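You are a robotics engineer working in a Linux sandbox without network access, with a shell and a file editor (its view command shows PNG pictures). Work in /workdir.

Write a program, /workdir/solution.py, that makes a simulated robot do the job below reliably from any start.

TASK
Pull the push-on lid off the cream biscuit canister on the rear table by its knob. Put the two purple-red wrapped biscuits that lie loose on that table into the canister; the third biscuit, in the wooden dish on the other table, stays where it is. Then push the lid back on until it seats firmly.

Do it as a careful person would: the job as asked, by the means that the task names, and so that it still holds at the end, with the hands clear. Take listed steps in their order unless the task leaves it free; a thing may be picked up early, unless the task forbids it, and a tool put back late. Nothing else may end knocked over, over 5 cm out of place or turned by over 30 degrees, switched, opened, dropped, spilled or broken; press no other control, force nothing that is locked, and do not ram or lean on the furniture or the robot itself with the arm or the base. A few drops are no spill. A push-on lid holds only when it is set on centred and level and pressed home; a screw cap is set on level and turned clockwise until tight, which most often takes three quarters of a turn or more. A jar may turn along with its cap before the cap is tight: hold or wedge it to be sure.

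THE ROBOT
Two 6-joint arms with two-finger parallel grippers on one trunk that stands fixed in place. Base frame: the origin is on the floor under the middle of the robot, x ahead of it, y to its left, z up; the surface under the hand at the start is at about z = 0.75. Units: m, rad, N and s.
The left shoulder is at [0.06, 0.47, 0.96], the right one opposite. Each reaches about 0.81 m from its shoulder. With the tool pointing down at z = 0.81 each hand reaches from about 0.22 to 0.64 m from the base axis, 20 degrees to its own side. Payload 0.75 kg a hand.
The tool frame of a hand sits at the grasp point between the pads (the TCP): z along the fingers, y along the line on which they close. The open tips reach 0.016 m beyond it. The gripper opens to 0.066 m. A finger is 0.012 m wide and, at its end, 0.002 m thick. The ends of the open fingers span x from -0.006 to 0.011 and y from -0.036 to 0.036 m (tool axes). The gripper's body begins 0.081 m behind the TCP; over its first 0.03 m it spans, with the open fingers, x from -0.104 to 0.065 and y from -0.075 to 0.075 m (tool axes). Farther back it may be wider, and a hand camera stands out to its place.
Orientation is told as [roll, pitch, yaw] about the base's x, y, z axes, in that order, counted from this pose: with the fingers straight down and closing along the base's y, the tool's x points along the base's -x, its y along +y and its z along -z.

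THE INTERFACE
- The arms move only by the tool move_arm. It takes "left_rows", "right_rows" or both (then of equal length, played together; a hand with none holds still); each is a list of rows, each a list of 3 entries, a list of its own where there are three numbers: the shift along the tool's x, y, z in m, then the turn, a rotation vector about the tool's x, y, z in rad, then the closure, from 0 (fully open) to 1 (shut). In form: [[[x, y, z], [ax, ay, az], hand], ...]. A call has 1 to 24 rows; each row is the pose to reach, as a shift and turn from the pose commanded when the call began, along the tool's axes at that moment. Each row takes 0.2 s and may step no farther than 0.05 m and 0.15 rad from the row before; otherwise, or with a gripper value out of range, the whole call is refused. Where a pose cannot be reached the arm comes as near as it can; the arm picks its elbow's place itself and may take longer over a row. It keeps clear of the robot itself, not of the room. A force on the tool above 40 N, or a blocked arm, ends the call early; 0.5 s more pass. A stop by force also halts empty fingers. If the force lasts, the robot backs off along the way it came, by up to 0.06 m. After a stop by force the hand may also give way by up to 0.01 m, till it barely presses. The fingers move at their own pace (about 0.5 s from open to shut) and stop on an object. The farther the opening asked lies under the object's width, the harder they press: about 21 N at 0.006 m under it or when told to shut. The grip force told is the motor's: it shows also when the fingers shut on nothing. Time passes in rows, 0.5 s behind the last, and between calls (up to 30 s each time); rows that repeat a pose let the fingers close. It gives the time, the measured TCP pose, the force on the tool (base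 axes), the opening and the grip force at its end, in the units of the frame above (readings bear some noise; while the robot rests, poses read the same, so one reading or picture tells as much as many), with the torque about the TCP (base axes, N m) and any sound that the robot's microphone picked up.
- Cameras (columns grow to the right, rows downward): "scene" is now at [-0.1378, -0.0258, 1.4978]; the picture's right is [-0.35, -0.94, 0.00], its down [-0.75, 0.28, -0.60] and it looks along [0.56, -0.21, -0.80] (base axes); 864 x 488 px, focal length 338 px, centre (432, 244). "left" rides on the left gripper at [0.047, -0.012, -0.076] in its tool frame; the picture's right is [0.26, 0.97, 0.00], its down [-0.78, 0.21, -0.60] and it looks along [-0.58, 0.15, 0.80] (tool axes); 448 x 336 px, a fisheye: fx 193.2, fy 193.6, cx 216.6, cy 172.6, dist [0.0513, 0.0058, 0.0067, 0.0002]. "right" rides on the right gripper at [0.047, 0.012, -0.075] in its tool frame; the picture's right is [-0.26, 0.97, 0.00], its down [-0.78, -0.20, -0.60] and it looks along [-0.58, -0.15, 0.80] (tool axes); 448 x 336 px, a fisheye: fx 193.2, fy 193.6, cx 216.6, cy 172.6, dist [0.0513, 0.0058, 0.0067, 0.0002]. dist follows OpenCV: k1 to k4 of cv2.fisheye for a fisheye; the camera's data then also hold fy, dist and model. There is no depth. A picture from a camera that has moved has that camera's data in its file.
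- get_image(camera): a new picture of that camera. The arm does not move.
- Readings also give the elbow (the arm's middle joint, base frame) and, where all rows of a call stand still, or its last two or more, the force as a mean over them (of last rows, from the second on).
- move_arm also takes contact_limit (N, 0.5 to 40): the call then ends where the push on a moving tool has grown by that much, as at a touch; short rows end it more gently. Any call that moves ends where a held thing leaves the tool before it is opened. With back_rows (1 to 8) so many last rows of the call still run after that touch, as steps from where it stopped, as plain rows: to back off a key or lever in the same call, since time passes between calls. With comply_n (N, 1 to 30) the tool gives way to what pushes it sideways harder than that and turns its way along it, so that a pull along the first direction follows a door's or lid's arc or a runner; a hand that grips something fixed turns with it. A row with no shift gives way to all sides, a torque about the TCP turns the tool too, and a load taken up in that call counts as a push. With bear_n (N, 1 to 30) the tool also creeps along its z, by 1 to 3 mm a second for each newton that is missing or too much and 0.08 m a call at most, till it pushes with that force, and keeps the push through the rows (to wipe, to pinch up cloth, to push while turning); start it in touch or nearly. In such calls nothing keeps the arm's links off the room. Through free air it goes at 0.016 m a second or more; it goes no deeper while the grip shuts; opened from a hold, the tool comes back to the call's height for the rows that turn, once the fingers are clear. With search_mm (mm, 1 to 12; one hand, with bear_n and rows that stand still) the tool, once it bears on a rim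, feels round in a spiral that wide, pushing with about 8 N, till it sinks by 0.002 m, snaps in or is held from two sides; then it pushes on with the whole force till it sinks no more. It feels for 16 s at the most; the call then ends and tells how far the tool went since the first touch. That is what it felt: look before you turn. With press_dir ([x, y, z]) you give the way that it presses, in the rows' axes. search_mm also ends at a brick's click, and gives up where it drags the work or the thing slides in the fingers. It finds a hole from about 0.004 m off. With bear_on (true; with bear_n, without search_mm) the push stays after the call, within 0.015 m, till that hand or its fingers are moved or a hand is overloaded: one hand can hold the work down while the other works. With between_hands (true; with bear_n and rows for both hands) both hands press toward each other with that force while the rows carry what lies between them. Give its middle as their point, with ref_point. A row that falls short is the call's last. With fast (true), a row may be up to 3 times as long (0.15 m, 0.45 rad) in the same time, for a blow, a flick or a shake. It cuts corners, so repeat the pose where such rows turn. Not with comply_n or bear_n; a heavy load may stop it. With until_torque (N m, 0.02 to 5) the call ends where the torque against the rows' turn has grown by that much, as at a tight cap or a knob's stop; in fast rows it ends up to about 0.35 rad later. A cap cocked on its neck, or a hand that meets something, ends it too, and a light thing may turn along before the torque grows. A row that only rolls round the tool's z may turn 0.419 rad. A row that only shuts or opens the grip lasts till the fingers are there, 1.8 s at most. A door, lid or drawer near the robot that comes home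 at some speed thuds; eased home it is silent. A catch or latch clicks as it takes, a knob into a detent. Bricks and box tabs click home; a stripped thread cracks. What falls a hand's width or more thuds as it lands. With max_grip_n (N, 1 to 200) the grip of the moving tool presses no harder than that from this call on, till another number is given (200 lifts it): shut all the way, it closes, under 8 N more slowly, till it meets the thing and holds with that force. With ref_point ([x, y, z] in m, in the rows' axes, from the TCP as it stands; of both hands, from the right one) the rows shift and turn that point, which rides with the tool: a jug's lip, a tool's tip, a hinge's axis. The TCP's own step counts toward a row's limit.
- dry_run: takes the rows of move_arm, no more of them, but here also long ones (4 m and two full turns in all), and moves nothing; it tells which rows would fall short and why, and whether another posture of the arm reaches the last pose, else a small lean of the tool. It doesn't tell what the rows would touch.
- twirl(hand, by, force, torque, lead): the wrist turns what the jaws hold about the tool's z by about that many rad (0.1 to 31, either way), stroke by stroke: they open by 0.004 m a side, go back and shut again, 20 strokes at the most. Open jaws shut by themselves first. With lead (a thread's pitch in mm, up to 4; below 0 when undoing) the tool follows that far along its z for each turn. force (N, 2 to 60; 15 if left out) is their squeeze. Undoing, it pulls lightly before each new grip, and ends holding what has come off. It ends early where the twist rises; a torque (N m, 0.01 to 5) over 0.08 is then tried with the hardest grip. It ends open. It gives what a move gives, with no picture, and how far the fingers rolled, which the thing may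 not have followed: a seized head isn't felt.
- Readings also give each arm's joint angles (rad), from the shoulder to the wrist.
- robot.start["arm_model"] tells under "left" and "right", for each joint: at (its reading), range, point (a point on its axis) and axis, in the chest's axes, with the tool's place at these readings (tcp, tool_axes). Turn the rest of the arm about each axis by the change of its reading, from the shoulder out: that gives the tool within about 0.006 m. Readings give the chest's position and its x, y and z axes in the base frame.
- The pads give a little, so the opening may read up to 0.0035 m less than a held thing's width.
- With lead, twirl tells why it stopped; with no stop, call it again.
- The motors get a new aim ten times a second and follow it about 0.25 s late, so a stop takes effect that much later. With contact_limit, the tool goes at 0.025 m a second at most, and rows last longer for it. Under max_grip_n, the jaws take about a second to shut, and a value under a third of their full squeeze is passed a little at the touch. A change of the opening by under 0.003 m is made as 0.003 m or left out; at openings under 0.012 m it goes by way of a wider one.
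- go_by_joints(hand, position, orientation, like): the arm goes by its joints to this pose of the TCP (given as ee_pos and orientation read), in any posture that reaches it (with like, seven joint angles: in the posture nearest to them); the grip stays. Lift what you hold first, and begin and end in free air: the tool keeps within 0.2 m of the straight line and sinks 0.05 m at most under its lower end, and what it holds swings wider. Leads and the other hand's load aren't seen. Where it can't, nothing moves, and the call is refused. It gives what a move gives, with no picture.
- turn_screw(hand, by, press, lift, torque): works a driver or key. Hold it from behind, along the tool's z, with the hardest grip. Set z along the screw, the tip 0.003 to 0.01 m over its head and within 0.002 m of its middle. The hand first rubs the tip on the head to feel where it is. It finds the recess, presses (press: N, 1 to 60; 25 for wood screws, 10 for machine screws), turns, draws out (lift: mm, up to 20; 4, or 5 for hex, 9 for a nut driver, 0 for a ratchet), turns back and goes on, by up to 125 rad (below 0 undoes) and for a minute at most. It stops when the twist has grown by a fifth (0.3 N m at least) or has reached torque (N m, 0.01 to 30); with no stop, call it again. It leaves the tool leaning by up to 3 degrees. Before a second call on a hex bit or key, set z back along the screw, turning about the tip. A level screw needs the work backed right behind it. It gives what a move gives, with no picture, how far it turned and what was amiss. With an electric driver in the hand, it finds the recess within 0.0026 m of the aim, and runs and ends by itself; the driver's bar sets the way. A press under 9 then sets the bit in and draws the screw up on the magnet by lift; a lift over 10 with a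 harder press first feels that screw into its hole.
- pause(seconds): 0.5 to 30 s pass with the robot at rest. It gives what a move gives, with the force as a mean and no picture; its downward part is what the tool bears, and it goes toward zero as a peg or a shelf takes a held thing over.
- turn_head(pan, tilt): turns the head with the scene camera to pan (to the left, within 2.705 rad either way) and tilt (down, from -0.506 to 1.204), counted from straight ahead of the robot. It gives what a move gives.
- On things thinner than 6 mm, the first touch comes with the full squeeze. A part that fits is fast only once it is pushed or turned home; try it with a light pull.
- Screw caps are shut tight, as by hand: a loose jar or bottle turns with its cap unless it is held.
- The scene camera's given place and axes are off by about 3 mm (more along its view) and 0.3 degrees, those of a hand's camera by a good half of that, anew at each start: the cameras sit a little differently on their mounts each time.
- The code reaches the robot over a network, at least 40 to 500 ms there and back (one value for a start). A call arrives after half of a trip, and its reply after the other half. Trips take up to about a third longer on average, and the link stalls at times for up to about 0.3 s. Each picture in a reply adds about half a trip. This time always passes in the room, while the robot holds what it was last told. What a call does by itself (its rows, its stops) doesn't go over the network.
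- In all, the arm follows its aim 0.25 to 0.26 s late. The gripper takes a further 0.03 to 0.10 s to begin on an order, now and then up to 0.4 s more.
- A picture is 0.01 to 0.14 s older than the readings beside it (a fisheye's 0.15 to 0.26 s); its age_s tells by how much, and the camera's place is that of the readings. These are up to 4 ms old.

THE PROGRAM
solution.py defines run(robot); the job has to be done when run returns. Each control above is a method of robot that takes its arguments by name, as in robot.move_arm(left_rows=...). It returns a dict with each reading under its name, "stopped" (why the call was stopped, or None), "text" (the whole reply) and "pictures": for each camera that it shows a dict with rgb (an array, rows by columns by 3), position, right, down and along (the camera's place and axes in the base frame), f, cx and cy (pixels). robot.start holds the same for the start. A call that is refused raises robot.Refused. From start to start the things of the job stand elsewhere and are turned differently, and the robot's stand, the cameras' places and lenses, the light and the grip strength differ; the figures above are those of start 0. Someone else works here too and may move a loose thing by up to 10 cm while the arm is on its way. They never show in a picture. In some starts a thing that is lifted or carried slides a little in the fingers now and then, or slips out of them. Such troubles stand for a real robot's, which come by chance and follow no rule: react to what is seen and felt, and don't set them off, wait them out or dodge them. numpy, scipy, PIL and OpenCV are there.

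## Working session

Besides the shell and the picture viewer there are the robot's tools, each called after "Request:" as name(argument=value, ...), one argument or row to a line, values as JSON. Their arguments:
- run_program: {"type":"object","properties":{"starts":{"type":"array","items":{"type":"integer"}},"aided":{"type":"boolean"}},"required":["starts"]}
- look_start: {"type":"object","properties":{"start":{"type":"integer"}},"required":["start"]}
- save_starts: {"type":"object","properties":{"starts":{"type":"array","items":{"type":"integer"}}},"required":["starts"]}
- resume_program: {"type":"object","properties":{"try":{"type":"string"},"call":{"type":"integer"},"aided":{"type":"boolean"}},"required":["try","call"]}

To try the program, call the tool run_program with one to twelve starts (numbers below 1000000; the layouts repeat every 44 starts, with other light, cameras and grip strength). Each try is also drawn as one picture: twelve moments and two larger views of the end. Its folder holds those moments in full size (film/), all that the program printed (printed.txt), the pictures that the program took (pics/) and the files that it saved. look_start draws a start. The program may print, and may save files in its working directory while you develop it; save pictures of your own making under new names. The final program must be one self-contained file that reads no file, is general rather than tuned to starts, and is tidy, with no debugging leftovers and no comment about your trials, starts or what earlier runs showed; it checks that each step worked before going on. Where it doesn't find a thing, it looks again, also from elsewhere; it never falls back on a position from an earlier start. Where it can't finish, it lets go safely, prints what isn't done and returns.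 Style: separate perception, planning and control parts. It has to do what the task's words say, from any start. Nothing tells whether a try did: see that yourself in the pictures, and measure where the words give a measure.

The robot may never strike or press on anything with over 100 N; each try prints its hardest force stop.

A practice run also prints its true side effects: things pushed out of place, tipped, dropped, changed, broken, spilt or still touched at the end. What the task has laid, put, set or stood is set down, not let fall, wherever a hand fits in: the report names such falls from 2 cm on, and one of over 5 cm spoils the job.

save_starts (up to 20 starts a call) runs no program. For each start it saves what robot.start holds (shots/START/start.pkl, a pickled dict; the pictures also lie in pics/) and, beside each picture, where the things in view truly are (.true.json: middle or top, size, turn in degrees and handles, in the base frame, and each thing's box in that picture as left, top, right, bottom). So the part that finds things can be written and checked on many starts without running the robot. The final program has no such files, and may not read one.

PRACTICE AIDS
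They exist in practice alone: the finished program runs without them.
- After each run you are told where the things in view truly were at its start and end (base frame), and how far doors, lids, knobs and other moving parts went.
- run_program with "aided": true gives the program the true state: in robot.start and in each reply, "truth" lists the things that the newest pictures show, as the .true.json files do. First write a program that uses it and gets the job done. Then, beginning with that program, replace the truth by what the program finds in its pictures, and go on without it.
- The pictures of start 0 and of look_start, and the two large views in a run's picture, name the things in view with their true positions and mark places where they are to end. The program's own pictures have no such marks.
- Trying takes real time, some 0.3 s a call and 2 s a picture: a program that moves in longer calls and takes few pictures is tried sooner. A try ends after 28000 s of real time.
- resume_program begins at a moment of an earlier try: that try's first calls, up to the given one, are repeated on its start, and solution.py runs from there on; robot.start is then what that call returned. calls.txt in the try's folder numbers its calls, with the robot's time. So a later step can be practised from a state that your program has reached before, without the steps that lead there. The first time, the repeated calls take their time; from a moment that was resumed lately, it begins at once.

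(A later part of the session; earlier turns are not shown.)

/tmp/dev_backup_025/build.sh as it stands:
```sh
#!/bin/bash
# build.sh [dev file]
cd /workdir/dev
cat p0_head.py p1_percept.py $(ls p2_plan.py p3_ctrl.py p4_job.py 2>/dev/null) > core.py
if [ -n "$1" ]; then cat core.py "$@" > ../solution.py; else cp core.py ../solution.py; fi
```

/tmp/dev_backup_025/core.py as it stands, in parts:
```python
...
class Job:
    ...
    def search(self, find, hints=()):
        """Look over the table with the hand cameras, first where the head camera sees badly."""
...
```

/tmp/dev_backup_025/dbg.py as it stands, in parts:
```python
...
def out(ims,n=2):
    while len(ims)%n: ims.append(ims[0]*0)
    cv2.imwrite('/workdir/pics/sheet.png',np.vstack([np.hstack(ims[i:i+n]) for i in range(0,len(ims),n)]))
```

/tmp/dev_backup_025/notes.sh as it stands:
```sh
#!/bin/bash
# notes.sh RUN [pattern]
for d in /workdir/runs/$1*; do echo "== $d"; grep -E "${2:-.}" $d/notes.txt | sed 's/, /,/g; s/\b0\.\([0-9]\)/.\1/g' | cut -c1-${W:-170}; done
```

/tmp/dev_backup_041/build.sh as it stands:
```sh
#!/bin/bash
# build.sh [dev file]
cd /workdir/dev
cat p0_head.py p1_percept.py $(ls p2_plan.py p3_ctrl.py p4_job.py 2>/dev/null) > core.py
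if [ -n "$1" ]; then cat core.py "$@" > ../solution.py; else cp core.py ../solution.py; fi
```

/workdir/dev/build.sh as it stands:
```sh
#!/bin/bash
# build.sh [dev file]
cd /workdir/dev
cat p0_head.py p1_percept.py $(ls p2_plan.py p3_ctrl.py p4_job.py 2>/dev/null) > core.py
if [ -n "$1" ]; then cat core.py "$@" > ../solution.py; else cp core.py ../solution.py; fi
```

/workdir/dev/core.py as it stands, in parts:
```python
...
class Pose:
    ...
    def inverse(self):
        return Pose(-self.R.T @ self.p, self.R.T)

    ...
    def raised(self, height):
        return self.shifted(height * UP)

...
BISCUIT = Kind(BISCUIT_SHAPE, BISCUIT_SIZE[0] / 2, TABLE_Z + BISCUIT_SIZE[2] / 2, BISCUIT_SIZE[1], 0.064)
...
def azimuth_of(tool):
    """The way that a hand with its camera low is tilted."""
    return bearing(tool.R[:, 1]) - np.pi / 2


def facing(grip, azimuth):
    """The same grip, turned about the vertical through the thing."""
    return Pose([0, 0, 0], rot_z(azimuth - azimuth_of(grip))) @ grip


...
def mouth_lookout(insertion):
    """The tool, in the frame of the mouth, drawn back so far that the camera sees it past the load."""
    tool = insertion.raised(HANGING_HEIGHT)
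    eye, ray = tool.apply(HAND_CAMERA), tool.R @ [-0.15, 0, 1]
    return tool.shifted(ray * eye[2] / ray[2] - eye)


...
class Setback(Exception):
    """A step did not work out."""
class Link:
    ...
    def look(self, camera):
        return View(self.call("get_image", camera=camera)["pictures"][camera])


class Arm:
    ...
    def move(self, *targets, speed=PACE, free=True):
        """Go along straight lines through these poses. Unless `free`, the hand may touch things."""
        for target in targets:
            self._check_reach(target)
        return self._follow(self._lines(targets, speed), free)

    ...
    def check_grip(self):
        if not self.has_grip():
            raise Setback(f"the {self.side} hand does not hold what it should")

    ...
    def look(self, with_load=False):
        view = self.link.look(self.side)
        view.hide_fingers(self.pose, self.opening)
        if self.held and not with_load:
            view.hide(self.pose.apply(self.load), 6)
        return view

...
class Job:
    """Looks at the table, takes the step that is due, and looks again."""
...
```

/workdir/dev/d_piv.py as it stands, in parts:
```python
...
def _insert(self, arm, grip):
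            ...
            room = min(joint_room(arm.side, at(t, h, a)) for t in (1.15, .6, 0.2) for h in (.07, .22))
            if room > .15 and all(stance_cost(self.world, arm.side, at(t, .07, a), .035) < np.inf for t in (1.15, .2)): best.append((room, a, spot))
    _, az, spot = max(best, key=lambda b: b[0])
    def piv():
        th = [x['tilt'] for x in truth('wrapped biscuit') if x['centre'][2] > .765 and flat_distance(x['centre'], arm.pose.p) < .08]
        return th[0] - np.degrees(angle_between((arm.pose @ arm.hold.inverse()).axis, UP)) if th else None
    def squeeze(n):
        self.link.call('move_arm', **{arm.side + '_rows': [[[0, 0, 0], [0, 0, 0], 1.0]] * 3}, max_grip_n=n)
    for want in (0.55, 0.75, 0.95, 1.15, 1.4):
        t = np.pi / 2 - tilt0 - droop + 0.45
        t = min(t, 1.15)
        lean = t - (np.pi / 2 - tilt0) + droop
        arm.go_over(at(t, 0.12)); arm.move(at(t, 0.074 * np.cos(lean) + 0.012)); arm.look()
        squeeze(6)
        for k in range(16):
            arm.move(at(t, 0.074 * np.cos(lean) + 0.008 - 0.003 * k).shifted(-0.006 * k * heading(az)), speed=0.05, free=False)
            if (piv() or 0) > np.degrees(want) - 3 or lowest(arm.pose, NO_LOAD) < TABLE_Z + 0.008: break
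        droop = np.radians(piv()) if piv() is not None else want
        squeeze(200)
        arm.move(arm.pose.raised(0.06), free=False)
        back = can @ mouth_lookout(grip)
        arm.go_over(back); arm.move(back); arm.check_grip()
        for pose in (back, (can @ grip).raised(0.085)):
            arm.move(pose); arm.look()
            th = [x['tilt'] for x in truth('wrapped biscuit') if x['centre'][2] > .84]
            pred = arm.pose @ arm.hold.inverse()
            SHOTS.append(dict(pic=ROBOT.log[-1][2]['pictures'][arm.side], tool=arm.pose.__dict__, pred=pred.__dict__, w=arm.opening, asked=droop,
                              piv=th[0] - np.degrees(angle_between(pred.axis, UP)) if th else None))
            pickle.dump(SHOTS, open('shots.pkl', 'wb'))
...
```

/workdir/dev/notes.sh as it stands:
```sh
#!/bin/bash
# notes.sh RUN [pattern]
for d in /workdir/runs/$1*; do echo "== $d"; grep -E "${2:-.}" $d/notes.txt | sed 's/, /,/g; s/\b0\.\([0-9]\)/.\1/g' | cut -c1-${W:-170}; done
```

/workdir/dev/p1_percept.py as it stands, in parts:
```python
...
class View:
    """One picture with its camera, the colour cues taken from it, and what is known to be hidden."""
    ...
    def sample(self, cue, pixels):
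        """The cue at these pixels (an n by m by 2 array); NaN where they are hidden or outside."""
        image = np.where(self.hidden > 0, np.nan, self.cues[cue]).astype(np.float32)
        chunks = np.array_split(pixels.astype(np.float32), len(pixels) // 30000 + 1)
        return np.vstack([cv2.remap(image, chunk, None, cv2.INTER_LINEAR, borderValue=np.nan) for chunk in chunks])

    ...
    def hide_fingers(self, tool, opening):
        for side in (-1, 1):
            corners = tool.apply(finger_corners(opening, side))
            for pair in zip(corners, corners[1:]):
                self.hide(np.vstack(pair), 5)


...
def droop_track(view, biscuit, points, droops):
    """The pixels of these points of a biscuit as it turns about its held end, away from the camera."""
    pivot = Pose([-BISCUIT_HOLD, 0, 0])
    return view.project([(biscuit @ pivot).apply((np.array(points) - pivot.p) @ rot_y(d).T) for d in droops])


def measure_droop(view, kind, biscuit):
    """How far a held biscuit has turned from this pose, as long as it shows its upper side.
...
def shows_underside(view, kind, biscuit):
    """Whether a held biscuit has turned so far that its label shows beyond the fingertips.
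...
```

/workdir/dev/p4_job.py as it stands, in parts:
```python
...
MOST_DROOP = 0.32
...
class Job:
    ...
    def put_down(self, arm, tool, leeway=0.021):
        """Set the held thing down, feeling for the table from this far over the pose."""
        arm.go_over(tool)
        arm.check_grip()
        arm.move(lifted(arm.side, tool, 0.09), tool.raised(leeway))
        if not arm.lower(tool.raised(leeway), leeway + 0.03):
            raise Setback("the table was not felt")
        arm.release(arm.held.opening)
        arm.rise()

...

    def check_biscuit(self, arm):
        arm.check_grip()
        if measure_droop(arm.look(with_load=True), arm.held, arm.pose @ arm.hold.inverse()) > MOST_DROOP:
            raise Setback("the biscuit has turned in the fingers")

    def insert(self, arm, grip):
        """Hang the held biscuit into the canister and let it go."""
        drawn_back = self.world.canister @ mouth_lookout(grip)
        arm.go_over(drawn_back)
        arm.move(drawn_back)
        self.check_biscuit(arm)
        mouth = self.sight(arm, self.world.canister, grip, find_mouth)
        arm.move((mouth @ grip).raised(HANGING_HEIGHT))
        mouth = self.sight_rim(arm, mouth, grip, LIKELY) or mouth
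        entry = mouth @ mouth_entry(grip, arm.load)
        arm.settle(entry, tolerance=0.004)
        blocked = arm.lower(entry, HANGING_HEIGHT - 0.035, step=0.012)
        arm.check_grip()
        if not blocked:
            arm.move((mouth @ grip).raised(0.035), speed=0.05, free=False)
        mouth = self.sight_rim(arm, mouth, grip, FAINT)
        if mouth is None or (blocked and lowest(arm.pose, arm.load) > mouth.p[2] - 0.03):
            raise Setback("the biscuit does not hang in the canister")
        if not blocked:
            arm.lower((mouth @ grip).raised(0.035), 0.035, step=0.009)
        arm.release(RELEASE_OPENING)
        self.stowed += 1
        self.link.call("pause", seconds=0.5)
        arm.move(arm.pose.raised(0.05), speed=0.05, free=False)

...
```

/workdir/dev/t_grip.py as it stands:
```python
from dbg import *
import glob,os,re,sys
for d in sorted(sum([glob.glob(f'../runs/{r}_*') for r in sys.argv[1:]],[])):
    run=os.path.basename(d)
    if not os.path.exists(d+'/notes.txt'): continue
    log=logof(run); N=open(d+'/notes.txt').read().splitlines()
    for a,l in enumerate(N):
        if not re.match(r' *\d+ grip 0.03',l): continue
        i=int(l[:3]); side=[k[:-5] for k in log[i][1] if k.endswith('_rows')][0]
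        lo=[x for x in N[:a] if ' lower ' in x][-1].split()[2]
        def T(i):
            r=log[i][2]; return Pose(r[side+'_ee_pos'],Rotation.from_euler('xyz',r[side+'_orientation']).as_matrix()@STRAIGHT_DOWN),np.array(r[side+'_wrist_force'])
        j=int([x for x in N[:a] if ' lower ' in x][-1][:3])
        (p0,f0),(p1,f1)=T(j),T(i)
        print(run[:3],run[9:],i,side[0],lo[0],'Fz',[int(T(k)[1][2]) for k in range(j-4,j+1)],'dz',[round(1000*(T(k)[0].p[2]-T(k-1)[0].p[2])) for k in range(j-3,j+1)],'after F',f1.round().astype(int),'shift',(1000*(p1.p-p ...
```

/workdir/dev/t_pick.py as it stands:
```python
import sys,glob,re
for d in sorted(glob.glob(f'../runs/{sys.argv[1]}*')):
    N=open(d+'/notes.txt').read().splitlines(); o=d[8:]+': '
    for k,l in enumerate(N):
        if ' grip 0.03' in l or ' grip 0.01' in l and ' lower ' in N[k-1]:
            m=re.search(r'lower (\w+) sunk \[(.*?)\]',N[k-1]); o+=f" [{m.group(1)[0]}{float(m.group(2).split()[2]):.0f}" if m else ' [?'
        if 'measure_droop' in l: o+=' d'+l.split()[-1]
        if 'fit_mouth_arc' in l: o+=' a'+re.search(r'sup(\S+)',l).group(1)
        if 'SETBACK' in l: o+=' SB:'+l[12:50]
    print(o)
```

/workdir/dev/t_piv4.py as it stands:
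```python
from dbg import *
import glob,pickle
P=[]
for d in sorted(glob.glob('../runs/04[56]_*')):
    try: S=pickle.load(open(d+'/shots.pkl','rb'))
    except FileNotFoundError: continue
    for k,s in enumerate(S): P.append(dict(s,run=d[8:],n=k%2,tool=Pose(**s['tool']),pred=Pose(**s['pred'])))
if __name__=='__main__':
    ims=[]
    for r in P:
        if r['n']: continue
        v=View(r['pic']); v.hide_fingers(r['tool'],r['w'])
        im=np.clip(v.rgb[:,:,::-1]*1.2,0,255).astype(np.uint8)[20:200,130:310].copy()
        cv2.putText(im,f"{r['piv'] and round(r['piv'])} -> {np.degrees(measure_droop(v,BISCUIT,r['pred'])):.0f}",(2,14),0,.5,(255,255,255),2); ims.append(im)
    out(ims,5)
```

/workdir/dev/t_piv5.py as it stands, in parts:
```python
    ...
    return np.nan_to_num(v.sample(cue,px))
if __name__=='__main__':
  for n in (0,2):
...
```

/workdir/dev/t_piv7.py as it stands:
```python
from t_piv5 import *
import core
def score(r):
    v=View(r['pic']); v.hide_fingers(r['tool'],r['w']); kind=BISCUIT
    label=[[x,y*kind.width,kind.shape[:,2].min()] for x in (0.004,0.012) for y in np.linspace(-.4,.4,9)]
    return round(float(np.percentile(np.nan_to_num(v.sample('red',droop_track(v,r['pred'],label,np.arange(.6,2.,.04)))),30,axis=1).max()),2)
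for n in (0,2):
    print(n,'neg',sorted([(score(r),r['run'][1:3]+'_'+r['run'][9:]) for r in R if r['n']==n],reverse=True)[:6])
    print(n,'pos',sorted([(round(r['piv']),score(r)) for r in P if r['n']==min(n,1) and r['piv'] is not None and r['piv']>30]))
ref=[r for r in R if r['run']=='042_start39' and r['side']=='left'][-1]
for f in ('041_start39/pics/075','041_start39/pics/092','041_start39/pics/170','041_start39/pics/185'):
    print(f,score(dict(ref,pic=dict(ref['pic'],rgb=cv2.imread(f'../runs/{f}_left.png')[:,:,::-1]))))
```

```bash
cd /workdir/dev && cat > t_piv8.py <<'E'
from t_piv5 import *
def score(r,span,pc,shifts):
    if 'v' not in r:
        v=View(r['pic']); v.hide_fingers(r['tool'],r['w']); v.cues={'red':v.cues['red']}; v.rgb=None; r['v']=v
    v=r['v']; best=-1
    for s in shifts:
        label=[[x,y*.034+s,-.008] for x in (0.004,0.012) for y in np.linspace(-span,span,9)]
        best=max(best,np.percentile(np.nan_to_num(v.sample('red',droop_track(v,r['pred'],label,np.arange(.6,2.,.04)))),pc,axis=1).max())
    return round(float(best),2)
N=[r for r in R if r['n']!=1]; Q=sorted([r for r in P if r['piv'] is not None and r['piv']>48],key=lambda r:r['piv'])
for a in ((.4,30,(0,)),(.4,30,(-.005,0,.005)),(.4,50,(0,)),(.33,30,(-.004,0,.004)),(.4,40,(0,))):
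    print(a,'neg',sorted([score(r,*a) for r in N],reverse=True)[:5],'pos',[score(r,*a) for r in Q])
ims=[]
for r in [r for r in Q if r['piv']>75 and r['n']==0]:
    im=r['pic']['rgb'][20:200,130:310,::-1].copy()
    for u in droop_track(r['v'],r['pred'],[[x,y*.034,-.008] for x in (-.0235,0.004,0.012,.0235) for y in np.linspace(-.4,.4,9)],[np.radians(r['piv'])])[0]: cv2.circle(im,(int(u[0]-130),int(u[1]-20)),0,(0,255,0),-1)
    ims.append(im)
out(ims,4)
E
python3 t_piv8.py
```

```text
(0.4, 30, (0,)) neg [0.09, 0.09, 0.08, 0.08, 0.08] pos [0.09, 0.08, 0.07, 0.25, 0.29, 0.09, 0.23, 0.19, 0.1, 0.1, 0.33, 0.34, 0.26, 0.25, 0.11, 0.1, 0.11, 0.11, 0.11, 0.11, 0.39, 0.39, 0.31, 0.35]
(0.4, 30, (-0.005, 0, 0.005)) neg [0.09, 0.09, 0.09, 0.08, 0.08] pos [0.09, 0.08, 0.07, 0.25, 0.29, 0.09, 0.23, 0.19, 0.1, 0.1, 0.33, 0.34, 0.26, 0.25, 0.11, 0.1, 0.11, 0.11, 0.11, 0.12, 0.39, 0.39, 0.31, 0.36]
(0.4, 50, (0,)) neg [0.13, 0.13, 0.12, 0.1, 0.1] pos [0.17, 0.09, 0.09, 0.25, 0.3, 0.18, 0.23, 0.19, 0.2, 0.2, 0.34, 0.34, 0.26, 0.25, 0.21, 0.21, 0.23, 0.23, 0.24, 0.24, 0.39, 0.39, 0.31, 0.36]
(0.33, 30, (-0.004, 0, 0.004)) neg [0.11, 0.11, 0.09, 0.09, 0.09] pos [0.09, 0.08, 0.07, 0.26, 0.3, 0.09, 0.23, 0.19, 0.1, 0.1, 0.34, 0.34, 0.26, 0.25, 0.11, 0.11, 0.11, 0.11, 0.11, 0.11, 0.39, 0.39, 0.31, 0.36]
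(0.4, 40, (0,)) neg [0.11, 0.09, 0.09, 0.09, 0.09] pos [0.09, 0.08, 0.08, 0.25, 0.3, 0.09, 0.23, 0.19, 0.1, 0.1, 0.34, 0.34, 0.26, 0.25, 0.11, 0.11, 0.11, 0.11, 0.11, 0.11, 0.39, 0.39, 0.31, 0.36]
```

View /workdir/pics/sheet.png

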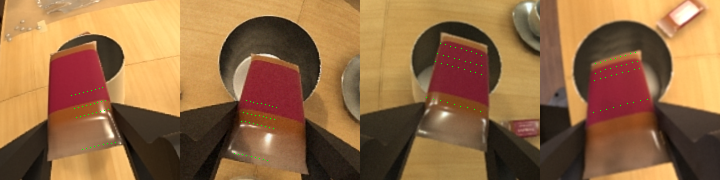

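```bash
cd /workdir/dev && python3 - <<'E'
def sub(f,a,b):
    s=open(f).read(); assert s.count(a)==1,(f,a); open(f,'w').write(s.replace(a,b))
sub('p4_job.py','''    def check_biscuit(self, arm):
        arm.check_grip()
        if measure_droop(arm.look(with_load=True), arm.held, arm.pose @ arm.hold.inverse()) > MOST_DROOP:
            raise Setback("the biscuit has turned in the fingers")
''','''    def check_biscuit(self, arm, over_table):
        """See that the biscuit has not turned in the fingers. A small turn shows only against the table."""
        arm.check_grip()
        view, biscuit = arm.look(with_load=True), arm.pose @ facing(arm.hold, 0.0).inverse()
        drooped = over_table and measure_droop(view, arm.held, biscuit) > MOST_DROOP
        if drooped or shows_underside(view, arm.held, biscuit):
            raise Setback("the biscuit has turned in the fingers")
''')
sub('p4_job.py','''        self.check_biscuit(arm)
''','''        self.check_biscuit(arm, over_table=True)
''')
sub('p4_job.py','''        arm.check_grip()
        if not blocked:
            arm.move((mouth @ grip).raised(0.035), speed=0.05, free=False)
''','''        self.check_biscuit(arm, over_table=False)
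        if not blocked:
            arm.move((mouth @ grip).raised(0.035), speed=0.05, free=False)
''')
sub('p1_percept.py','''    """The pixels of these points of a biscuit as it turns about its held end, away from the camera."""''',
'''    """The pixels of these points of a biscuit as it turns away from the camera about its held end, at -x."""''')
sub('t_piv4.py',"if __name__","for r in P:\n    r['flip']=abs(azimuth_of(r['pred'].inverse()@r['tool']))>1; r['pred']=r['tool']@facing(r['pred'].inverse()@r['tool'],0.).inverse()\nif __name__")
E
./build.sh && python3 t_piv7.py && python3 - <<'E'
from t_piv5 import *
def d(r):
    v=View(r['pic']); v.hide_fingers(r['tool'],r['w']); return round(np.degrees(measure_droop(v,BISCUIT,r['pred'])))
print('flipped',sorted({(r['run'],bool(r['flip'])) for r in P}))
print('pos',sorted([(round(r['piv']),d(r)) for r in P if r['n']==0 and r['piv'] is not None]))
print('neg',sorted([(d(r),r['piv'] and round(r['piv']),r['run'][1:3]+'_'+r['run'][9:]) for r in R if r['n']==0],key=lambda x:-x[0])[:8])
E
```

```text
0 neg [(0.09, '26_98'), (0.09, '21_10'), (0.08, '37_104'), (0.08, '32_94'), (0.08, '29_99'), (0.08, '29_93')]
0 pos [(32, -0.01), (34, 0.05), (39, 0.24), (42, 0.23), (43, 0.13), (44, 0.09), (53, 0.27), (53, 0.29), (54, 0.29), (56, 0.23), (61, 0.36), (64, 0.34), (67, 0.26), (69, 0.33), (77, 0.4), (78, 0.37), (81, 0.39), (82, 0.35)]
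2 neg [(0.08, '37_104'), (0.08, '32_94'), (0.08, '29_93'), (0.08, '27_142'), (0.08, '27_116'), (0.07, '39_118')]
2 pos [(32, -0.0), (34, 0.06), (39, 0.17), (41, 0.16), (43, 0.14), (44, 0.08), (50, 0.27), (52, 0.19), (53, 0.25), (56, 0.19), (61, 0.36), (64, 0.33), (67, 0.25), (68, 0.33), (73, 0.39), (78, 0.38), (80, 0.39), (82, 0.31)]
041_start39/pics/075 0.02
041_start39/pics/092 0.02
041_start39/pics/170 0.22
041_start39/pics/185 0.29
flipped [('045_start133', False), ('045_start147', False), ('046_start137', True), ('046_start143', True), ('046_start146', False)]
pos [(0, -9), (6, -3), (7, -3), (7, -3), (10, 0), (22, 20), (26, -10), (32, 19), (34, 21), (39, 20), (42, 21), (43, -11), (44, 21), (53, -11), (53, 20), (54, 18), (56, 19), (61, 15), (64, 17), (67, 9), (69, -11), (77, 6), (78, -11), (81, 13), (82, -1)]
neg [(21, 25, '29_91'), (15, 13, '24_62'), (15, 11, '26_100'), (14, 5, '24_53'), (13, 7, '37_108'), (12, 10, '23_48'), (10, 7, '18_3'), (10, None, '25_65')]
```

```bash
cd /workdir/dev && python3 - <<'E'
s=open('d_piv.py').read()
a=s.index("        back = can @ mouth_lookout(grip)")
s=s[:a]+'''    print('forced droop', round(np.degrees(droop)), 'skip first check', SKIP)
_real_insert, _real_check, DONE = Job.insert, Job.check_biscuit, []
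def _once(self, arm, grip):
    global SKIP
    SKIP = False
    if not DONE:
        DONE.append(1); SKIP = self.world.canister.p[0] > 0.45; _insert(self, arm, grip)
    _real_insert(self, arm, grip)
def _check(self, arm, over_table):
    if not (SKIP and over_table): _real_check(self, arm, over_table)
Job.insert, Job.check_biscuit = _once, _check
'''
s=s.replace("(0.55, 0.75, 0.95, 1.15, 1.4)","(0.55, 0.8, 1.0)")
open('d_piv2.py','w').write(s)
E
echo "spy(None, 'shows_underside', lambda r, *a: r)" > /tmp/line && sed -i "/^spy(None, 'measure_droop'/r /tmp/line" dwrap.py && ./build.sh dwrap.py d_piv2.py
```

```text
(no output)
```

Request:
run_program(
  starts=[133,147,137],
  aided=true,
)

```text
start 133: the program ran to its end; ended at 416 s after 265 calls; force stops 0; side effects: none; picture: runs/047_start133/film.png
truly, at the start (base frame, m): biscuit canister middle [0.357, 0.026, 0.817], turned -76.0 degrees; wrapped biscuit middle [0.273, -0.167, 0.758], turned 87.0 degrees; wrapped biscuit middle [0.467, 0.143, 0.758], turned 33.0 degrees; lid middle [0.357, 0.026, 0.893], turned -76.0 degrees
truly, at the end (base frame, m): biscuit canister middle [0.357, 0.026, 0.817], turned -76.0 degrees; wrapped biscuit middle [0.357, 0.026, 0.788], turned -27.0 degrees; plastic wrapping film middle [0.508, 0.43, 0.754], its own corners [[0.67, 0.376, 0.758], [0.592, 0.579, 0.754], [0.354, 0.474, 0.762], [0.425, 0.321, 0.782]], 90% lying open; glasses case lid middle [0.575, -0.328, 0.779], turned to -0.0 degrees (shut 0.0, open 95.0)
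truly, parts that move: glasses case lid turns from 0 (shut) to 95 (open) degrees: -0 at the start, -0 to -0 on the way, -0 at the end
forced droop 55 skip first check False
Setback: the biscuit has turned in the fingers.
Done: both biscuits are in the canister, and the lid has snapped home.
END unseen bis[0.357, 0.026, 0.817]t0 wra[0.357, 0.026, 0.788]t14 [[0.357, 0.026, 0.788]]

start 147: the program ran to its end; ended at 396 s after 263 calls; force stops 0; side effects: none; picture: runs/047_start147/film.png
truly, at the start (base frame, m): biscuit canister middle [0.47, 0.006, 0.817], turned 57.0 degrees; wrapped biscuit middle [0.41, -0.15, 0.758], turned 96.0 degrees; wrapped biscuit middle [0.35, 0.147, 0.758], turned -163.0 degrees; lid middle [0.47, 0.006, 0.893], turned 57.0 degrees
truly, at the end (base frame, m): biscuit canister middle [0.47, 0.007, 0.817], turned 56.0 degrees; plastic wrapping film middle [0.508, 0.48, 0.754], its own corners [[0.669, 0.426, 0.758], [0.592, 0.63, 0.754], [0.354, 0.524, 0.762], [0.425, 0.371, 0.782]], 90% lying open
truly, parts that move: glasses case lid turns from 0 (shut) to 95 (open) degrees: -0 at the start, -0 to -0 on the way, -0 at the end
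forced droop 57 skip first check True
Setback: the biscuit has turned in the fingers.
Done: both biscuits are in the canister, and the lid has snapped home.
END unseen bis[0.47, 0.007, 0.817]t0 wra[0.487, 0.014, 0.79]t134 wra[0.47, 0.007, 0.769]t12 [[0.487, 0.014, 0.79], [0.47, 0.007, 0.769]]

start 137: the program ran to its end; ended at 496 s after 324 calls; force stops 0; side effects: none; picture: runs/047_start137/film.png
truly, at the start (base frame, m): biscuit canister middle [0.531, 0.191, 0.817], turned 132.0 degrees; wrapped biscuit middle [0.392, -0.045, 0.758], turned 65.0 degrees; wrapped biscuit middle [0.454, 0.365, 0.758], turned -30.0 degrees; lid middle [0.531, 0.191, 0.893], turned 132.0 degrees; coffee cup middle [0.598, -0.01, 0.783], turned -55.0 degrees; saucer middle [0.591, 0.0, 0.76], turned 90.0 degrees; glasses case lid middle [0.583, -0.155, 0.779], turned to -0.0 degrees (shut 0.0, open 95.0)
truly, at the end (base frame, m): biscuit canister middle [0.531, 0.193, 0.817], turned 132.0 degrees; plastic wrapping film middle [0.458, 0.53, 0.754], its own corners [[0.62, 0.476, 0.758], [0.542, 0.679, 0.754], [0.304, 0.574, 0.762], [0.375, 0.421, 0.782]], 90% lying open; lid middle [0.531, 0.193, 0.893], turned 132.0 degrees
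truly, parts that move: glasses case lid turns from 0 (shut) to 95 (open) degrees: -0 at the start, -0 to -0 on the way, -0 at the end
forced droop 54 skip first check True
Setback: the biscuit has turned in the fingers.
Done: both biscuits are in the canister, and the lid has snapped home.
END lid[0. 0. 0.] t0 can[0.531, 0.193, 0.817] t0 [[0.531, 0.193, 0.769], [0.531, 0.193, 0.786]]
```

```bash
cd /workdir/dev && ./build.sh dwrap.py
```

```text
(no output)
```

Request:
run_program(
  starts=[76,77,78,79,80,81,82,83,84,85,86,87],
  aided=true,
)

```text
start 76: the program ran to its end; ended at 318 s after 180 calls; force stops 0; side effects: none; picture: runs/048_start76/film.png
truly, at the start (base frame, m): biscuit canister middle [0.56, 0.043, 0.817], turned 23.0 degrees; wrapped biscuit middle [0.423, -0.114, 0.758], turned -69.0 degrees; wrapped biscuit middle [0.319, 0.069, 0.758], turned 6.0 degrees; lid middle [0.56, 0.043, 0.893], turned 23.0 degrees
truly, at the end (base frame, m): biscuit canister middle [0.561, 0.043, 0.817], turned 21.0 degrees; plastic wrapping film middle [0.458, 0.53, 0.754], its own corners [[0.62, 0.476, 0.758], [0.542, 0.679, 0.754], [0.304, 0.574, 0.762], [0.375, 0.421, 0.782]], 90% lying open
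truly, parts that move: glasses case lid turns from 0 (shut) to 95 (open) degrees: -0 at the start, -0 to -0 on the way, -0 at the end
Done: both biscuits are in the canister, and the lid has snapped home.
END unseen bis[0.561, 0.043, 0.817]t0 wra[0.561, 0.043, 0.77]t166 wra[0.56, 0.043, 0.787]t166 [[0.561, 0.043, 0.77], [0.56, 0.043, 0.787]]

start 77: the program ran to its end; ended at 350 s after 230 calls; force stops 0; side effects: none; picture: runs/048_start77/film.png
truly, at the start (base frame, m): biscuit canister middle [0.525, -0.02, 0.817], turned -150.0 degrees; wrapped biscuit middle [0.494, -0.166, 0.758], turned 81.0 degrees; wrapped biscuit middle [0.338, 0.053, 0.758], turned -171.0 degrees; lid middle [0.525, -0.02, 0.893], turned -150.0 degrees; coffee cup middle [0.648, -0.221, 0.783], turned -55.0 degrees
truly, at the end (base frame, m): biscuit canister middle [0.525, -0.021, 0.817], turned -150.0 degrees; wrapped biscuit middle [0.525, -0.021, 0.769], turned 81.0 degrees; wrapped biscuit middle [0.525, -0.021, 0.787], turned -72.0 degrees; plastic wrapping film middle [0.508, 0.48, 0.754], its own corners [[0.67, 0.426, 0.758], [0.592, 0.629, 0.754], [0.354, 0.524, 0.762], [0.425, 0.371, 0.782]], 90% lying open
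truly, parts that move: glasses case lid turns from 0 (shut) to 95 (open) degrees: -0 at the start, -0 to -0 on the way, -0 at the end
Setback: the biscuit has turned in the fingers.
Done: both biscuits are in the canister, and the lid has snapped home.
END unseen bis[0.525, -0.021, 0.817]t0 wra[0.525, -0.021, 0.769]t168 wra[0.525, -0.021, 0.787]t13 [[0.525, -0.021, 0.769], [0.525, -0.021, 0.787]]

start 78: the program ran to its end; ended at 486 s after 276 calls; force stops 0; side effects: none; picture: runs/048_start78/film.png
truly, at the start (base frame, m): biscuit canister middle [0.453, 0.1, 0.817], turned 94.0 degrees; wrapped biscuit middle [0.304, 0.029, 0.758], turned 41.0 degrees; wrapped biscuit middle [0.378, 0.241, 0.758], turned 151.0 degrees; lid middle [0.453, 0.1, 0.893], turned 94.0 degrees; coffee cup middle [0.585, -0.083, 0.783], turned -55.0 degrees; saucer middle [0.578, -0.073, 0.76], turned 90.0 degrees; glasses case lid middle [0.57, -0.228, 0.779], turned to -0.0 degrees (shut 0.0, open 95.0)
truly, at the end (base frame, m): biscuit canister middle [0.453, 0.1, 0.817], turned 94.0 degrees; plastic wrapping film middle [0.508, 0.53, 0.754], its own corners [[0.67, 0.476, 0.758], [0.592, 0.679, 0.754], [0.354, 0.574, 0.762], [0.425, 0.421, 0.782]], 90% lying open
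truly, parts that move: glasses case lid turns from 0 (shut) to 95 (open) degrees: -0 at the start, -0 to -0 on the way, -0 at the end
Setback: the left hand does not hold what it should.
Done: both biscuits are in the canister, and the lid has snapped home.
END unseen bis[0.453, 0.1, 0.817]t0 wra[0.457, 0.115, 0.791]t128 wra[0.453, 0.099, 0.771]t14 [[0.457, 0.115, 0.791], [0.453, 0.099, 0.771]]

start 79: the program ran to its end; ended at 388 s after 236 calls; force stops 0; side effects: none; picture: runs/048_start79/film.png
truly, at the start (base frame, m): biscuit canister middle [0.452, 0.147, 0.817], turned -174.0 degrees; wrapped biscuit middle [0.427, -0.021, 0.758], turned 109.0 degrees; wrapped biscuit middle [0.523, 0.284, 0.758], turned 162.0 degrees; lid middle [0.452, 0.147, 0.893], turned -174.0 degrees; plastic wrapping film middle [0.458, 0.48, 0.754], its own corners [[0.62, 0.426, 0.758], [0.542, 0.629, 0.754], [0.304, 0.524, 0.762], [0.375, 0.371, 0.782]], 90% lying open; coffee cup middle [0.598, -0.083, 0.783], turned -55.0 degrees; saucer middle [0.591, -0.073, 0.76], turned 90.0 degrees
truly, at the end (base frame, m): biscuit canister middle [0.451, 0.147, 0.817], turned -174.0 degrees; plastic wrapping film middle [0.458, 0.48, 0.754], its own corners [[0.62, 0.426, 0.758], [0.542, 0.629, 0.754], [0.304, 0.524, 0.762], [0.375, 0.371, 0.782]], 90% lying open; lid middle [0.451, 0.147, 0.893], turned -178.0 degrees
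truly, parts that move: glasses case lid turns from 0 (shut) to 95 (open) degrees: -0 at the start, -0 to -0 on the way, -0 at the end
Done: both biscuits are in the canister, and the lid has snapped home.
END lid[0. 0. 0.] t0 can[0.451, 0.147, 0.817] t0 [[0.45, 0.146, 0.787]]

start 80: the program ran to its end; ended at 376 s after 212 calls; force stops 0; side effects: none; picture: runs/048_start80/film.png
truly, at the start (base frame, m): biscuit canister middle [0.595, -0.058, 0.817], turned 9.0 degrees; wrapped biscuit middle [0.437, -0.097, 0.758], turned 45.0 degrees; wrapped biscuit middle [0.445, 0.152, 0.758], turned 79.0 degrees; lid middle [0.595, -0.058, 0.893], turned 9.0 degrees
truly, at the end (base frame, m): biscuit canister middle [0.595, -0.058, 0.817], turned 8.0 degrees; wrapped biscuit middle [0.595, -0.058, 0.786], turned 8.0 degrees; plastic wrapping film middle [0.508, 0.48, 0.754], its own corners [[0.67, 0.426, 0.758], [0.592, 0.629, 0.754], [0.354, 0.524, 0.762], [0.425, 0.371, 0.782]], 90% lying open
truly, parts that move: glasses case lid turns from 0 (shut) to 95 (open) degrees: -0 at the start, -0 to -0 on the way, -0 at the end
Done: both biscuits are in the canister, and the lid has snapped home.
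END unseen bis[0.595, -0.058, 0.817]t0 wra[0.595, -0.058, 0.786]t168 [[0.595, -0.058, 0.786]]

start 81: the program ran to its end; ended at 311 s after 196 calls; force stops 0; side effects: none; picture: runs/048_start81/film.png
truly, at the start (base frame, m): biscuit canister middle [0.496, 0.088, 0.817], turned -24.0 degrees; wrapped biscuit middle [0.365, 0.0, 0.758], turned -109.0 degrees; wrapped biscuit middle [0.317, 0.17, 0.758], turned 78.0 degrees; lid middle [0.496, 0.088, 0.893], turned -24.0 degrees; coffee cup middle [0.559, -0.133, 0.783], turned -55.0 degrees; saucer middle [0.552, -0.123, 0.76], turned 90.0 degrees; plastic wrapping film middle [0.458, 0.48, 0.754], its own corners [[0.619, 0.426, 0.758], [0.542, 0.63, 0.754], [0.304, 0.524, 0.762], [0.375, 0.371, 0.782]], 90% lying open; glasses case lid middle [0.544, -0.278, 0.779], turned to -0.0 degrees (shut 0.0, open 95.0)
truly, at the end (base frame, m): biscuit canister middle [0.495, 0.089, 0.817], turned -24.0 degrees; plastic wrapping film middle [0.458, 0.48, 0.754], its own corners [[0.619, 0.426, 0.758], [0.542, 0.63, 0.754], [0.304, 0.524, 0.762], [0.375, 0.371, 0.782]], 90% lying open
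truly, parts that move: glasses case lid turns from 0 (shut) to 95 (open) degrees: -0 at the start, -0 to -0 on the way, -0 at the end
Setback: the right arm was stopped (stopped in row 5 (right hand): the held thing left the tool; the commanded pose is now the measured one).
Done: both biscuits are in the canister, and the lid has snapped home.
END unseen bis[0.495, 0.089, 0.817]t0 wra[0.494, 0.105, 0.791]t129 wra[0.495, 0.089, 0.77]t13 [[0.494, 0.105, 0.791], [0.495, 0.089, 0.77]]

start 82: the program ran to its end; ended at 328 s after 214 calls; force stops 0; side effects: none; picture: runs/048_start82/film.png
truly, at the start (base frame, m): biscuit canister middle [0.527, 0.125, 0.817], turned 149.0 degrees; wrapped biscuit middle [0.399, -0.121, 0.758], turned 82.0 degrees; wrapped biscuit middle [0.487, 0.269, 0.758], turned -138.0 degrees; lid middle [0.527, 0.125, 0.893], turned 149.0 degrees; plastic wrapping film middle [0.558, 0.43, 0.754], its own corners [[0.72, 0.376, 0.758], [0.642, 0.579, 0.754], [0.404, 0.474, 0.762], [0.475, 0.321, 0.782]], 90% lying open
truly, at the end (base frame, m): biscuit canister middle [0.526, 0.126, 0.817], turned 149.0 degrees; glass pebble middle [0.389, 0.299, 0.753], turned 130.0 degrees; plastic wrapping film middle [0.558, 0.43, 0.754], its own corners [[0.72, 0.376, 0.757], [0.642, 0.58, 0.751], [0.401, 0.475, 0.758], [0.476, 0.313, 0.78]], 92% lying open; glass pebble middle [0.419, 0.289, 0.753], turned 90.0 degrees
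truly, parts that move: glasses case lid turns from 0 (shut) to 95 (open) degrees: -0 at the start, -0 to -0 on the way, -0 at the end
Done: both biscuits are in the canister, and the lid has snapped home.
END unseen bis[0.526, 0.126, 0.817]t0 wra[0.526, 0.126, 0.769]t12 [[0.526, 0.126, 0.769]]

start 83: the program ran to its end; ended at 425 s after 234 calls; force stops 0; side effects: none; picture: runs/048_start83/film.png
truly, at the start (base frame, m): biscuit canister middle [0.553, 0.073, 0.817], turned -39.0 degrees; wrapped biscuit middle [0.501, -0.147, 0.758], turned -143.0 degrees; wrapped biscuit middle [0.56, 0.214, 0.758], turned -108.0 degrees; lid middle [0.553, 0.073, 0.893], turned -39.0 degrees
truly, at the end (base frame, m): biscuit canister middle [0.554, 0.074, 0.817], turned -40.0 degrees; plastic wrapping film middle [0.558, 0.53, 0.754], its own corners [[0.72, 0.476, 0.758], [0.642, 0.679, 0.754], [0.404, 0.574, 0.762], [0.475, 0.421, 0.782]], 90% lying open
truly, parts that move: glasses case lid turns from 0 (shut) to 95 (open) degrees: -0 at the start, -0 to -0 on the way, -0 at the end
Setback: the left hand does not hold what it should.
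Done: both biscuits are in the canister, and the lid has snapped home.
END unseen bis[0.554, 0.074, 0.817]t0 wra[0.554, 0.075, 0.787]t13 [[0.554, 0.075, 0.787]]

start 84: the program ran to its end; ended at 260 s after 170 calls; force stops 0; side effects: none; picture: runs/048_start84/film.png
truly, at the start (base frame, m): biscuit canister middle [0.526, -0.001, 0.817], turned -63.0 degrees; wrapped biscuit middle [0.364, -0.185, 0.758], turned -49.0 degrees; wrapped biscuit middle [0.391, 0.205, 0.758], turned 44.0 degrees; lid middle [0.526, -0.001, 0.893], turned -63.0 degrees
truly, at the end (base frame, m): biscuit canister middle [0.526, -0.002, 0.817], turned -63.0 degrees; wrapped biscuit middle [0.532, 0.03, 0.801], turned 78.0 degrees; wrapped biscuit middle [0.542, -0.031, 0.801], turned 117.0 degrees; plastic wrapping film middle [0.458, 0.53, 0.754], its own corners [[0.62, 0.476, 0.758], [0.542, 0.679, 0.754], [0.304, 0.574, 0.762], [0.375, 0.421, 0.782]], 90% lying open; glasses case lid middle [0.583, -0.388, 0.779], turned to -0.0 degrees (shut 0.0, open 95.0)
truly, parts that move: glasses case lid turns from 0 (shut) to 95 (open) degrees: -0 at the start, -0 to -0 on the way, -0 at the end
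Done: both biscuits are in the canister, and the lid has snapped home.
END unseen bis[0.526, -0.002, 0.817]t0 wra[0.532, 0.03, 0.801]t82 wra[0.542, -0.031, 0.801]t82 [[0.532, 0.03, 0.801], [0.542, -0.031, 0.801]]

start 85: the program ran to its end; ended at 354 s after 180 calls; force stops 0; side effects: none; picture: runs/048_start85/film.png
truly, at the start (base frame, m): biscuit canister middle [0.56, 0.005, 0.817], turned 78.0 degrees; wrapped biscuit middle [0.422, -0.212, 0.758], turned 70.0 degrees; wrapped biscuit middle [0.451, 0.084, 0.758], turned -76.0 degrees; lid middle [0.56, 0.005, 0.893], turned 78.0 degrees
truly, at the end (base frame, m): biscuit canister middle [0.56, 0.006, 0.817], turned 78.0 degrees; plastic wrapping film middle [0.508, 0.53, 0.754], its own corners [[0.67, 0.476, 0.758], [0.592, 0.679, 0.754], [0.354, 0.574, 0.762], [0.425, 0.421, 0.782]], 90% lying open
truly, parts that move: glasses case lid turns from 0 (shut) to 95 (open) degrees: -0 at the start, -0 to -0 on the way, -0 at the end
Done: both biscuits are in the canister, and the lid has snapped home.
END unseen bis[0.56, 0.006, 0.817]t0 wra[0.559, 0.006, 0.77]t167 wra[0.573, -0.003, 0.791]t129 [[0.559, 0.006, 0.77], [0.573, -0.003, 0.791]]

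start 86: the program ran to its end; ended at 307 s after 176 calls; force stops 0; side effects: none; picture: runs/048_start86/film.png
truly, at the start (base frame, m): biscuit canister middle [0.458, -0.056, 0.817], turned 25.0 degrees; wrapped biscuit middle [0.368, -0.218, 0.758], turned -26.0 degrees; wrapped biscuit middle [0.432, 0.128, 0.758], turned -33.0 degrees; lid middle [0.458, -0.056, 0.893], turned 25.0 degrees
truly, at the end (base frame, m): biscuit canister middle [0.457, -0.056, 0.817], turned 24.0 degrees; wrapped biscuit middle [0.456, -0.056, 0.77], turned 73.0 degrees; wrapped biscuit middle [0.47, -0.064, 0.791], turned -34.0 degrees; plastic wrapping film middle [0.508, 0.48, 0.754], its own corners [[0.67, 0.426, 0.758], [0.592, 0.629, 0.754], [0.354, 0.524, 0.762], [0.425, 0.371, 0.782]], 90% lying open
truly, parts that move: glasses case lid turns from 0 (shut) to 95 (open) degrees: -0 at the start, -0 to -0 on the way, -0 at the end
Done: both biscuits are in the canister, and the lid has snapped home.
END unseen bis[0.457, -0.056, 0.817]t0 wra[0.456, -0.056, 0.77]t14 wra[0.47, -0.064, 0.791]t130 [[0.456, -0.056, 0.77], [0.47, -0.064, 0.791]]

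start 87: the program ran to its end; ended at 295 s after 174 calls; force stops 0; side effects: none; picture: runs/048_start87/film.png
truly, at the start (base frame, m): biscuit canister middle [0.394, 0.06, 0.817], turned 73.0 degrees; wrapped biscuit middle [0.271, -0.063, 0.758], turned -90.0 degrees; wrapped biscuit middle [0.457, 0.212, 0.758], turned 2.0 degrees; lid middle [0.394, 0.06, 0.893], turned 73.0 degrees; coffee cup middle [0.528, -0.133, 0.783], turned -55.0 degrees; saucer middle [0.521, -0.123, 0.76], turned 90.0 degrees; glasses case lid middle [0.512, -0.278, 0.779], turned to -0.0 degrees (shut 0.0, open 95.0); glasses case middle [0.512, -0.278, 0.759], turned 114.0 degrees
truly, at the end (base frame, m): biscuit canister middle [0.391, 0.06, 0.817], turned 76.0 degrees; wrapped biscuit middle [0.404, 0.072, 0.79], turned -63.0 degrees; wrapped biscuit middle [0.391, 0.06, 0.769], turned 153.0 degrees; plastic wrapping film middle [0.508, 0.48, 0.754], its own corners [[0.67, 0.426, 0.758], [0.592, 0.629, 0.754], [0.354, 0.524, 0.762], [0.425, 0.371, 0.782]], 90% lying open; glasses case lid middle [0.512, -0.278, 0.779], turned to -0.0 degrees (shut 0.0, open 95.0)
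truly, parts that move: glasses case lid turns from 0 (shut) to 95 (open) degrees: -0 at the start, -0 to -0 on the way, -0 at the end
Done: both biscuits are in the canister, and the lid has snapped home.
END unseen bis[0.391, 0.06, 0.817]t0 wra[0.404, 0.072, 0.79]t134 wra[0.391, 0.06, 0.769]t12 [[0.404, 0.072, 0.79], [0.391, 0.06, 0.769]]
```

```bash
cd /workdir/dev && python3 t_pick.py 048 | sed 's/ a[0-9.]*//g' | cut -c1-130; for s in 77 78 81 83; do W=175 ./notes.sh 048_start$s | grep -B3 -A1 SETBACK | grep -v 'find_\|^--' | sed 's/bis\[[^]]*\]t0 //' | cut -c1-150; echo; done; python3 t_grip.py 048 | awk '{print $5}' | sort | uniq -c
```

```text
048_start76:  [T23 d-7 [T25 d-11
048_start77:  [T24 d21 SB:the biscuit has turned in the fingers [T22 d-3 [T20 d0
048_start78:  [T23 [T24 SB:the left hand does not hold what it sh [T23 d-5 [T26 [T24 d-9
048_start79:  [T17 [T22 d-4 [T15 [T22 d-5
048_start80:  [T21 d-8 [T25 [T19 d0
048_start81:  [T22 d-9 [T20 SB:the rightrm was stopped (stopped in  [T18 d1
048_start82:  [T23 d-5 [T22 [T23 d-10
048_start83:  [T25 d-10 [T26 [T24 d-9 SB:the left hand does not hold what it sh
048_start84:  [T21 d-3 [T20 d-3
048_start85:  [T22 d-5 [T26 d-9
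048_start86:  [T22 d-7 [T23 d-9
048_start87:  [T21 d-15 [T21 d-2
 53 grip .0331 lid[.406,-.43,.772]t0 wra[.495,-.167,.758]t0 wra[.338,.053,.758]t0
 54 > insert lid[.406,-.43,.772]t0 wra[.495,-.166,.787]t0 wra[.338,.053,.758]t0
 59 measure_droop 21
 59 SETBACK the biscuit has turned in the fingers
 59 > survey lid[.406,-.43,.772]t0 wra[.509,-.102,.979]t132 wra[.338,.053,.758]t0

 92 lower True sunk [ 0.   .7 24.3] wra[.354,-.102,.758]t0 wra[.378,.241,.758]t0
 93 grip .0333 wra[.354,-.104,.758]t0 wra[.378,.241,.758]t0
 94 move_arm stopped: stopped in row 6 (left hand): the held thing left the tool; the commanded pose is now the measured one heard: None
 94 SETBACK the left hand does not hold what it should
 95 > survey wra[.352,-.102,.758]t0 wra[.378,.241,.758]t0

102 grip .0334 lid[.589,.322,.772]t0 wra[.364,.001,.758]t0 wra[.495,.09,.77]t13
103 > insert lid[.589,.322,.772]t0 wra[.363,.001,.787]t0 wra[.495,.09,.77]t13
104 move_arm stopped: stopped in row 5 (right hand): the held thing left the tool; the commanded pose is now the measured one heard: None
104 SETBACK the right arm was stopped (stopped in row 5 (right hand): the held thing left the tool; the commanded pose is now the measured one)
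105 > survey lid[.589,.322,.772]t0 wra[.356,-.017,.758]t0 wra[.495,.09,.77]t13

189 grip .0198 lid[.366,.041,.772]t0 wra[.554,.075,.787]t14
191 move_arm stopped: stopped in row 4 (left hand): the held thing left the tool; the commanded pose is now the measured one heard: None
191 SETBACK the left hand does not hold what it should
192 > survey lid[.364,.043,.772]t0 wra[.554,.075,.787]t14

     34 T
```

```bash
cd /workdir/dev && ./build.sh && mkdir -p /tmp/dev_backup_048 && cp p?_*.py dwrap.py build.sh /tmp/dev_backup_048/ && cd .. && python3 - <<'E'
import ast,re,collections
src=open('/workdir/solution.py').read(); t=ast.parse(src)
names=collections.Counter(re.findall(r'[A-Za-z_][A-Za-z_0-9]*',src))
defs=[n.name for n in ast.walk(t) if isinstance(n,(ast.FunctionDef,ast.ClassDef))]+[y.id for n in ast.walk(t) if isinstance(n,ast.Assign) for x in n.targets for y in ast.walk(x) if isinstance(y,ast.Name)]
print('once only:',sorted({d for d in defs if names[d]<2}),'long:',[i+1 for i,l in enumerate(src.split('\n')) if len(l)>120])
print('words:',[(i+1,l) for i,l in enumerate(src.split('\n')) if re.search(r'truth|start \d|debug|[^_]open\(|pickle|TODO|trial',l,re.I)])
E
diff /tmp/final_041.py solution.py | grep '^>' | cut -c1-130 | tail -32; ls runs | grep -E 'start5[0-9][0-9]$'
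```

```text
once only: ['__matmul__'] long: []
words: []
>     red = view.sample("red", droop_track(view, biscuit, label, np.arange(0.6, 2.0, 0.04)))
>     return np.percentile(np.nan_to_num(red), 30, axis=1).max() > 0.14
> 
> 
>         self.near_edge = x[off_table].max(initial=WORK_X[0]) + 0.005
>         on_table = (x > self.near_edge)[:, None]
> def landing_opening(world, biscuit, grip):
>     """How wide the fingers come down round a biscuit. One beyond the table's edge would catch on it."""
>     tips = (biscuit @ grip).apply([[0, side * BISCUIT.opening / 2, TIP_REACH] for side in (-1, 1)])
>     if tips[:, 0].min() > world.table.near_edge + 0.01:
>         return BISCUIT.opening
>     return min(BISCUIT.width / grip.R[1, 1] ** 2 + 0.014, BISCUIT.opening)
> 
> 
>         if not self.lower(above, 0.04, step=0.004):
>             self.relax()
>     def put_down(self, arm, tool, leeway=0.021):
>         """Set the held thing down, feeling for the table from this far over the pose."""
>         arm.move(lifted(arm.side, tool, 0.09), tool.raised(leeway))
>         if not arm.lower(tool.raised(leeway), leeway + 0.03):
>         """After a setback: put down what the hand still holds, however it hangs in the fingers."""
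>         self.put_down(arm, rest.tool, leeway=0.084)
>         target = self.home_in(arm, biscuit, grasp.tool, (0.10, 0.035), find) @ grasp.tool
>         arm.set_opening(landing_opening(self.world, biscuit, grasp.tool))
>         arm.touch_down(target)
>     def check_biscuit(self, arm, over_table):
>         """See that the biscuit has not turned in the fingers. A small turn shows only against the table."""
>         view, biscuit = arm.look(with_load=True), arm.pose @ facing(arm.hold, 0.0).inverse()
>         drooped = over_table and measure_droop(view, arm.held, biscuit) > MOST_DROOP
>         if drooped or shows_underside(view, arm.held, biscuit):
>         self.check_biscuit(arm, over_table=True)
>         self.check_biscuit(arm, over_table=False)
```

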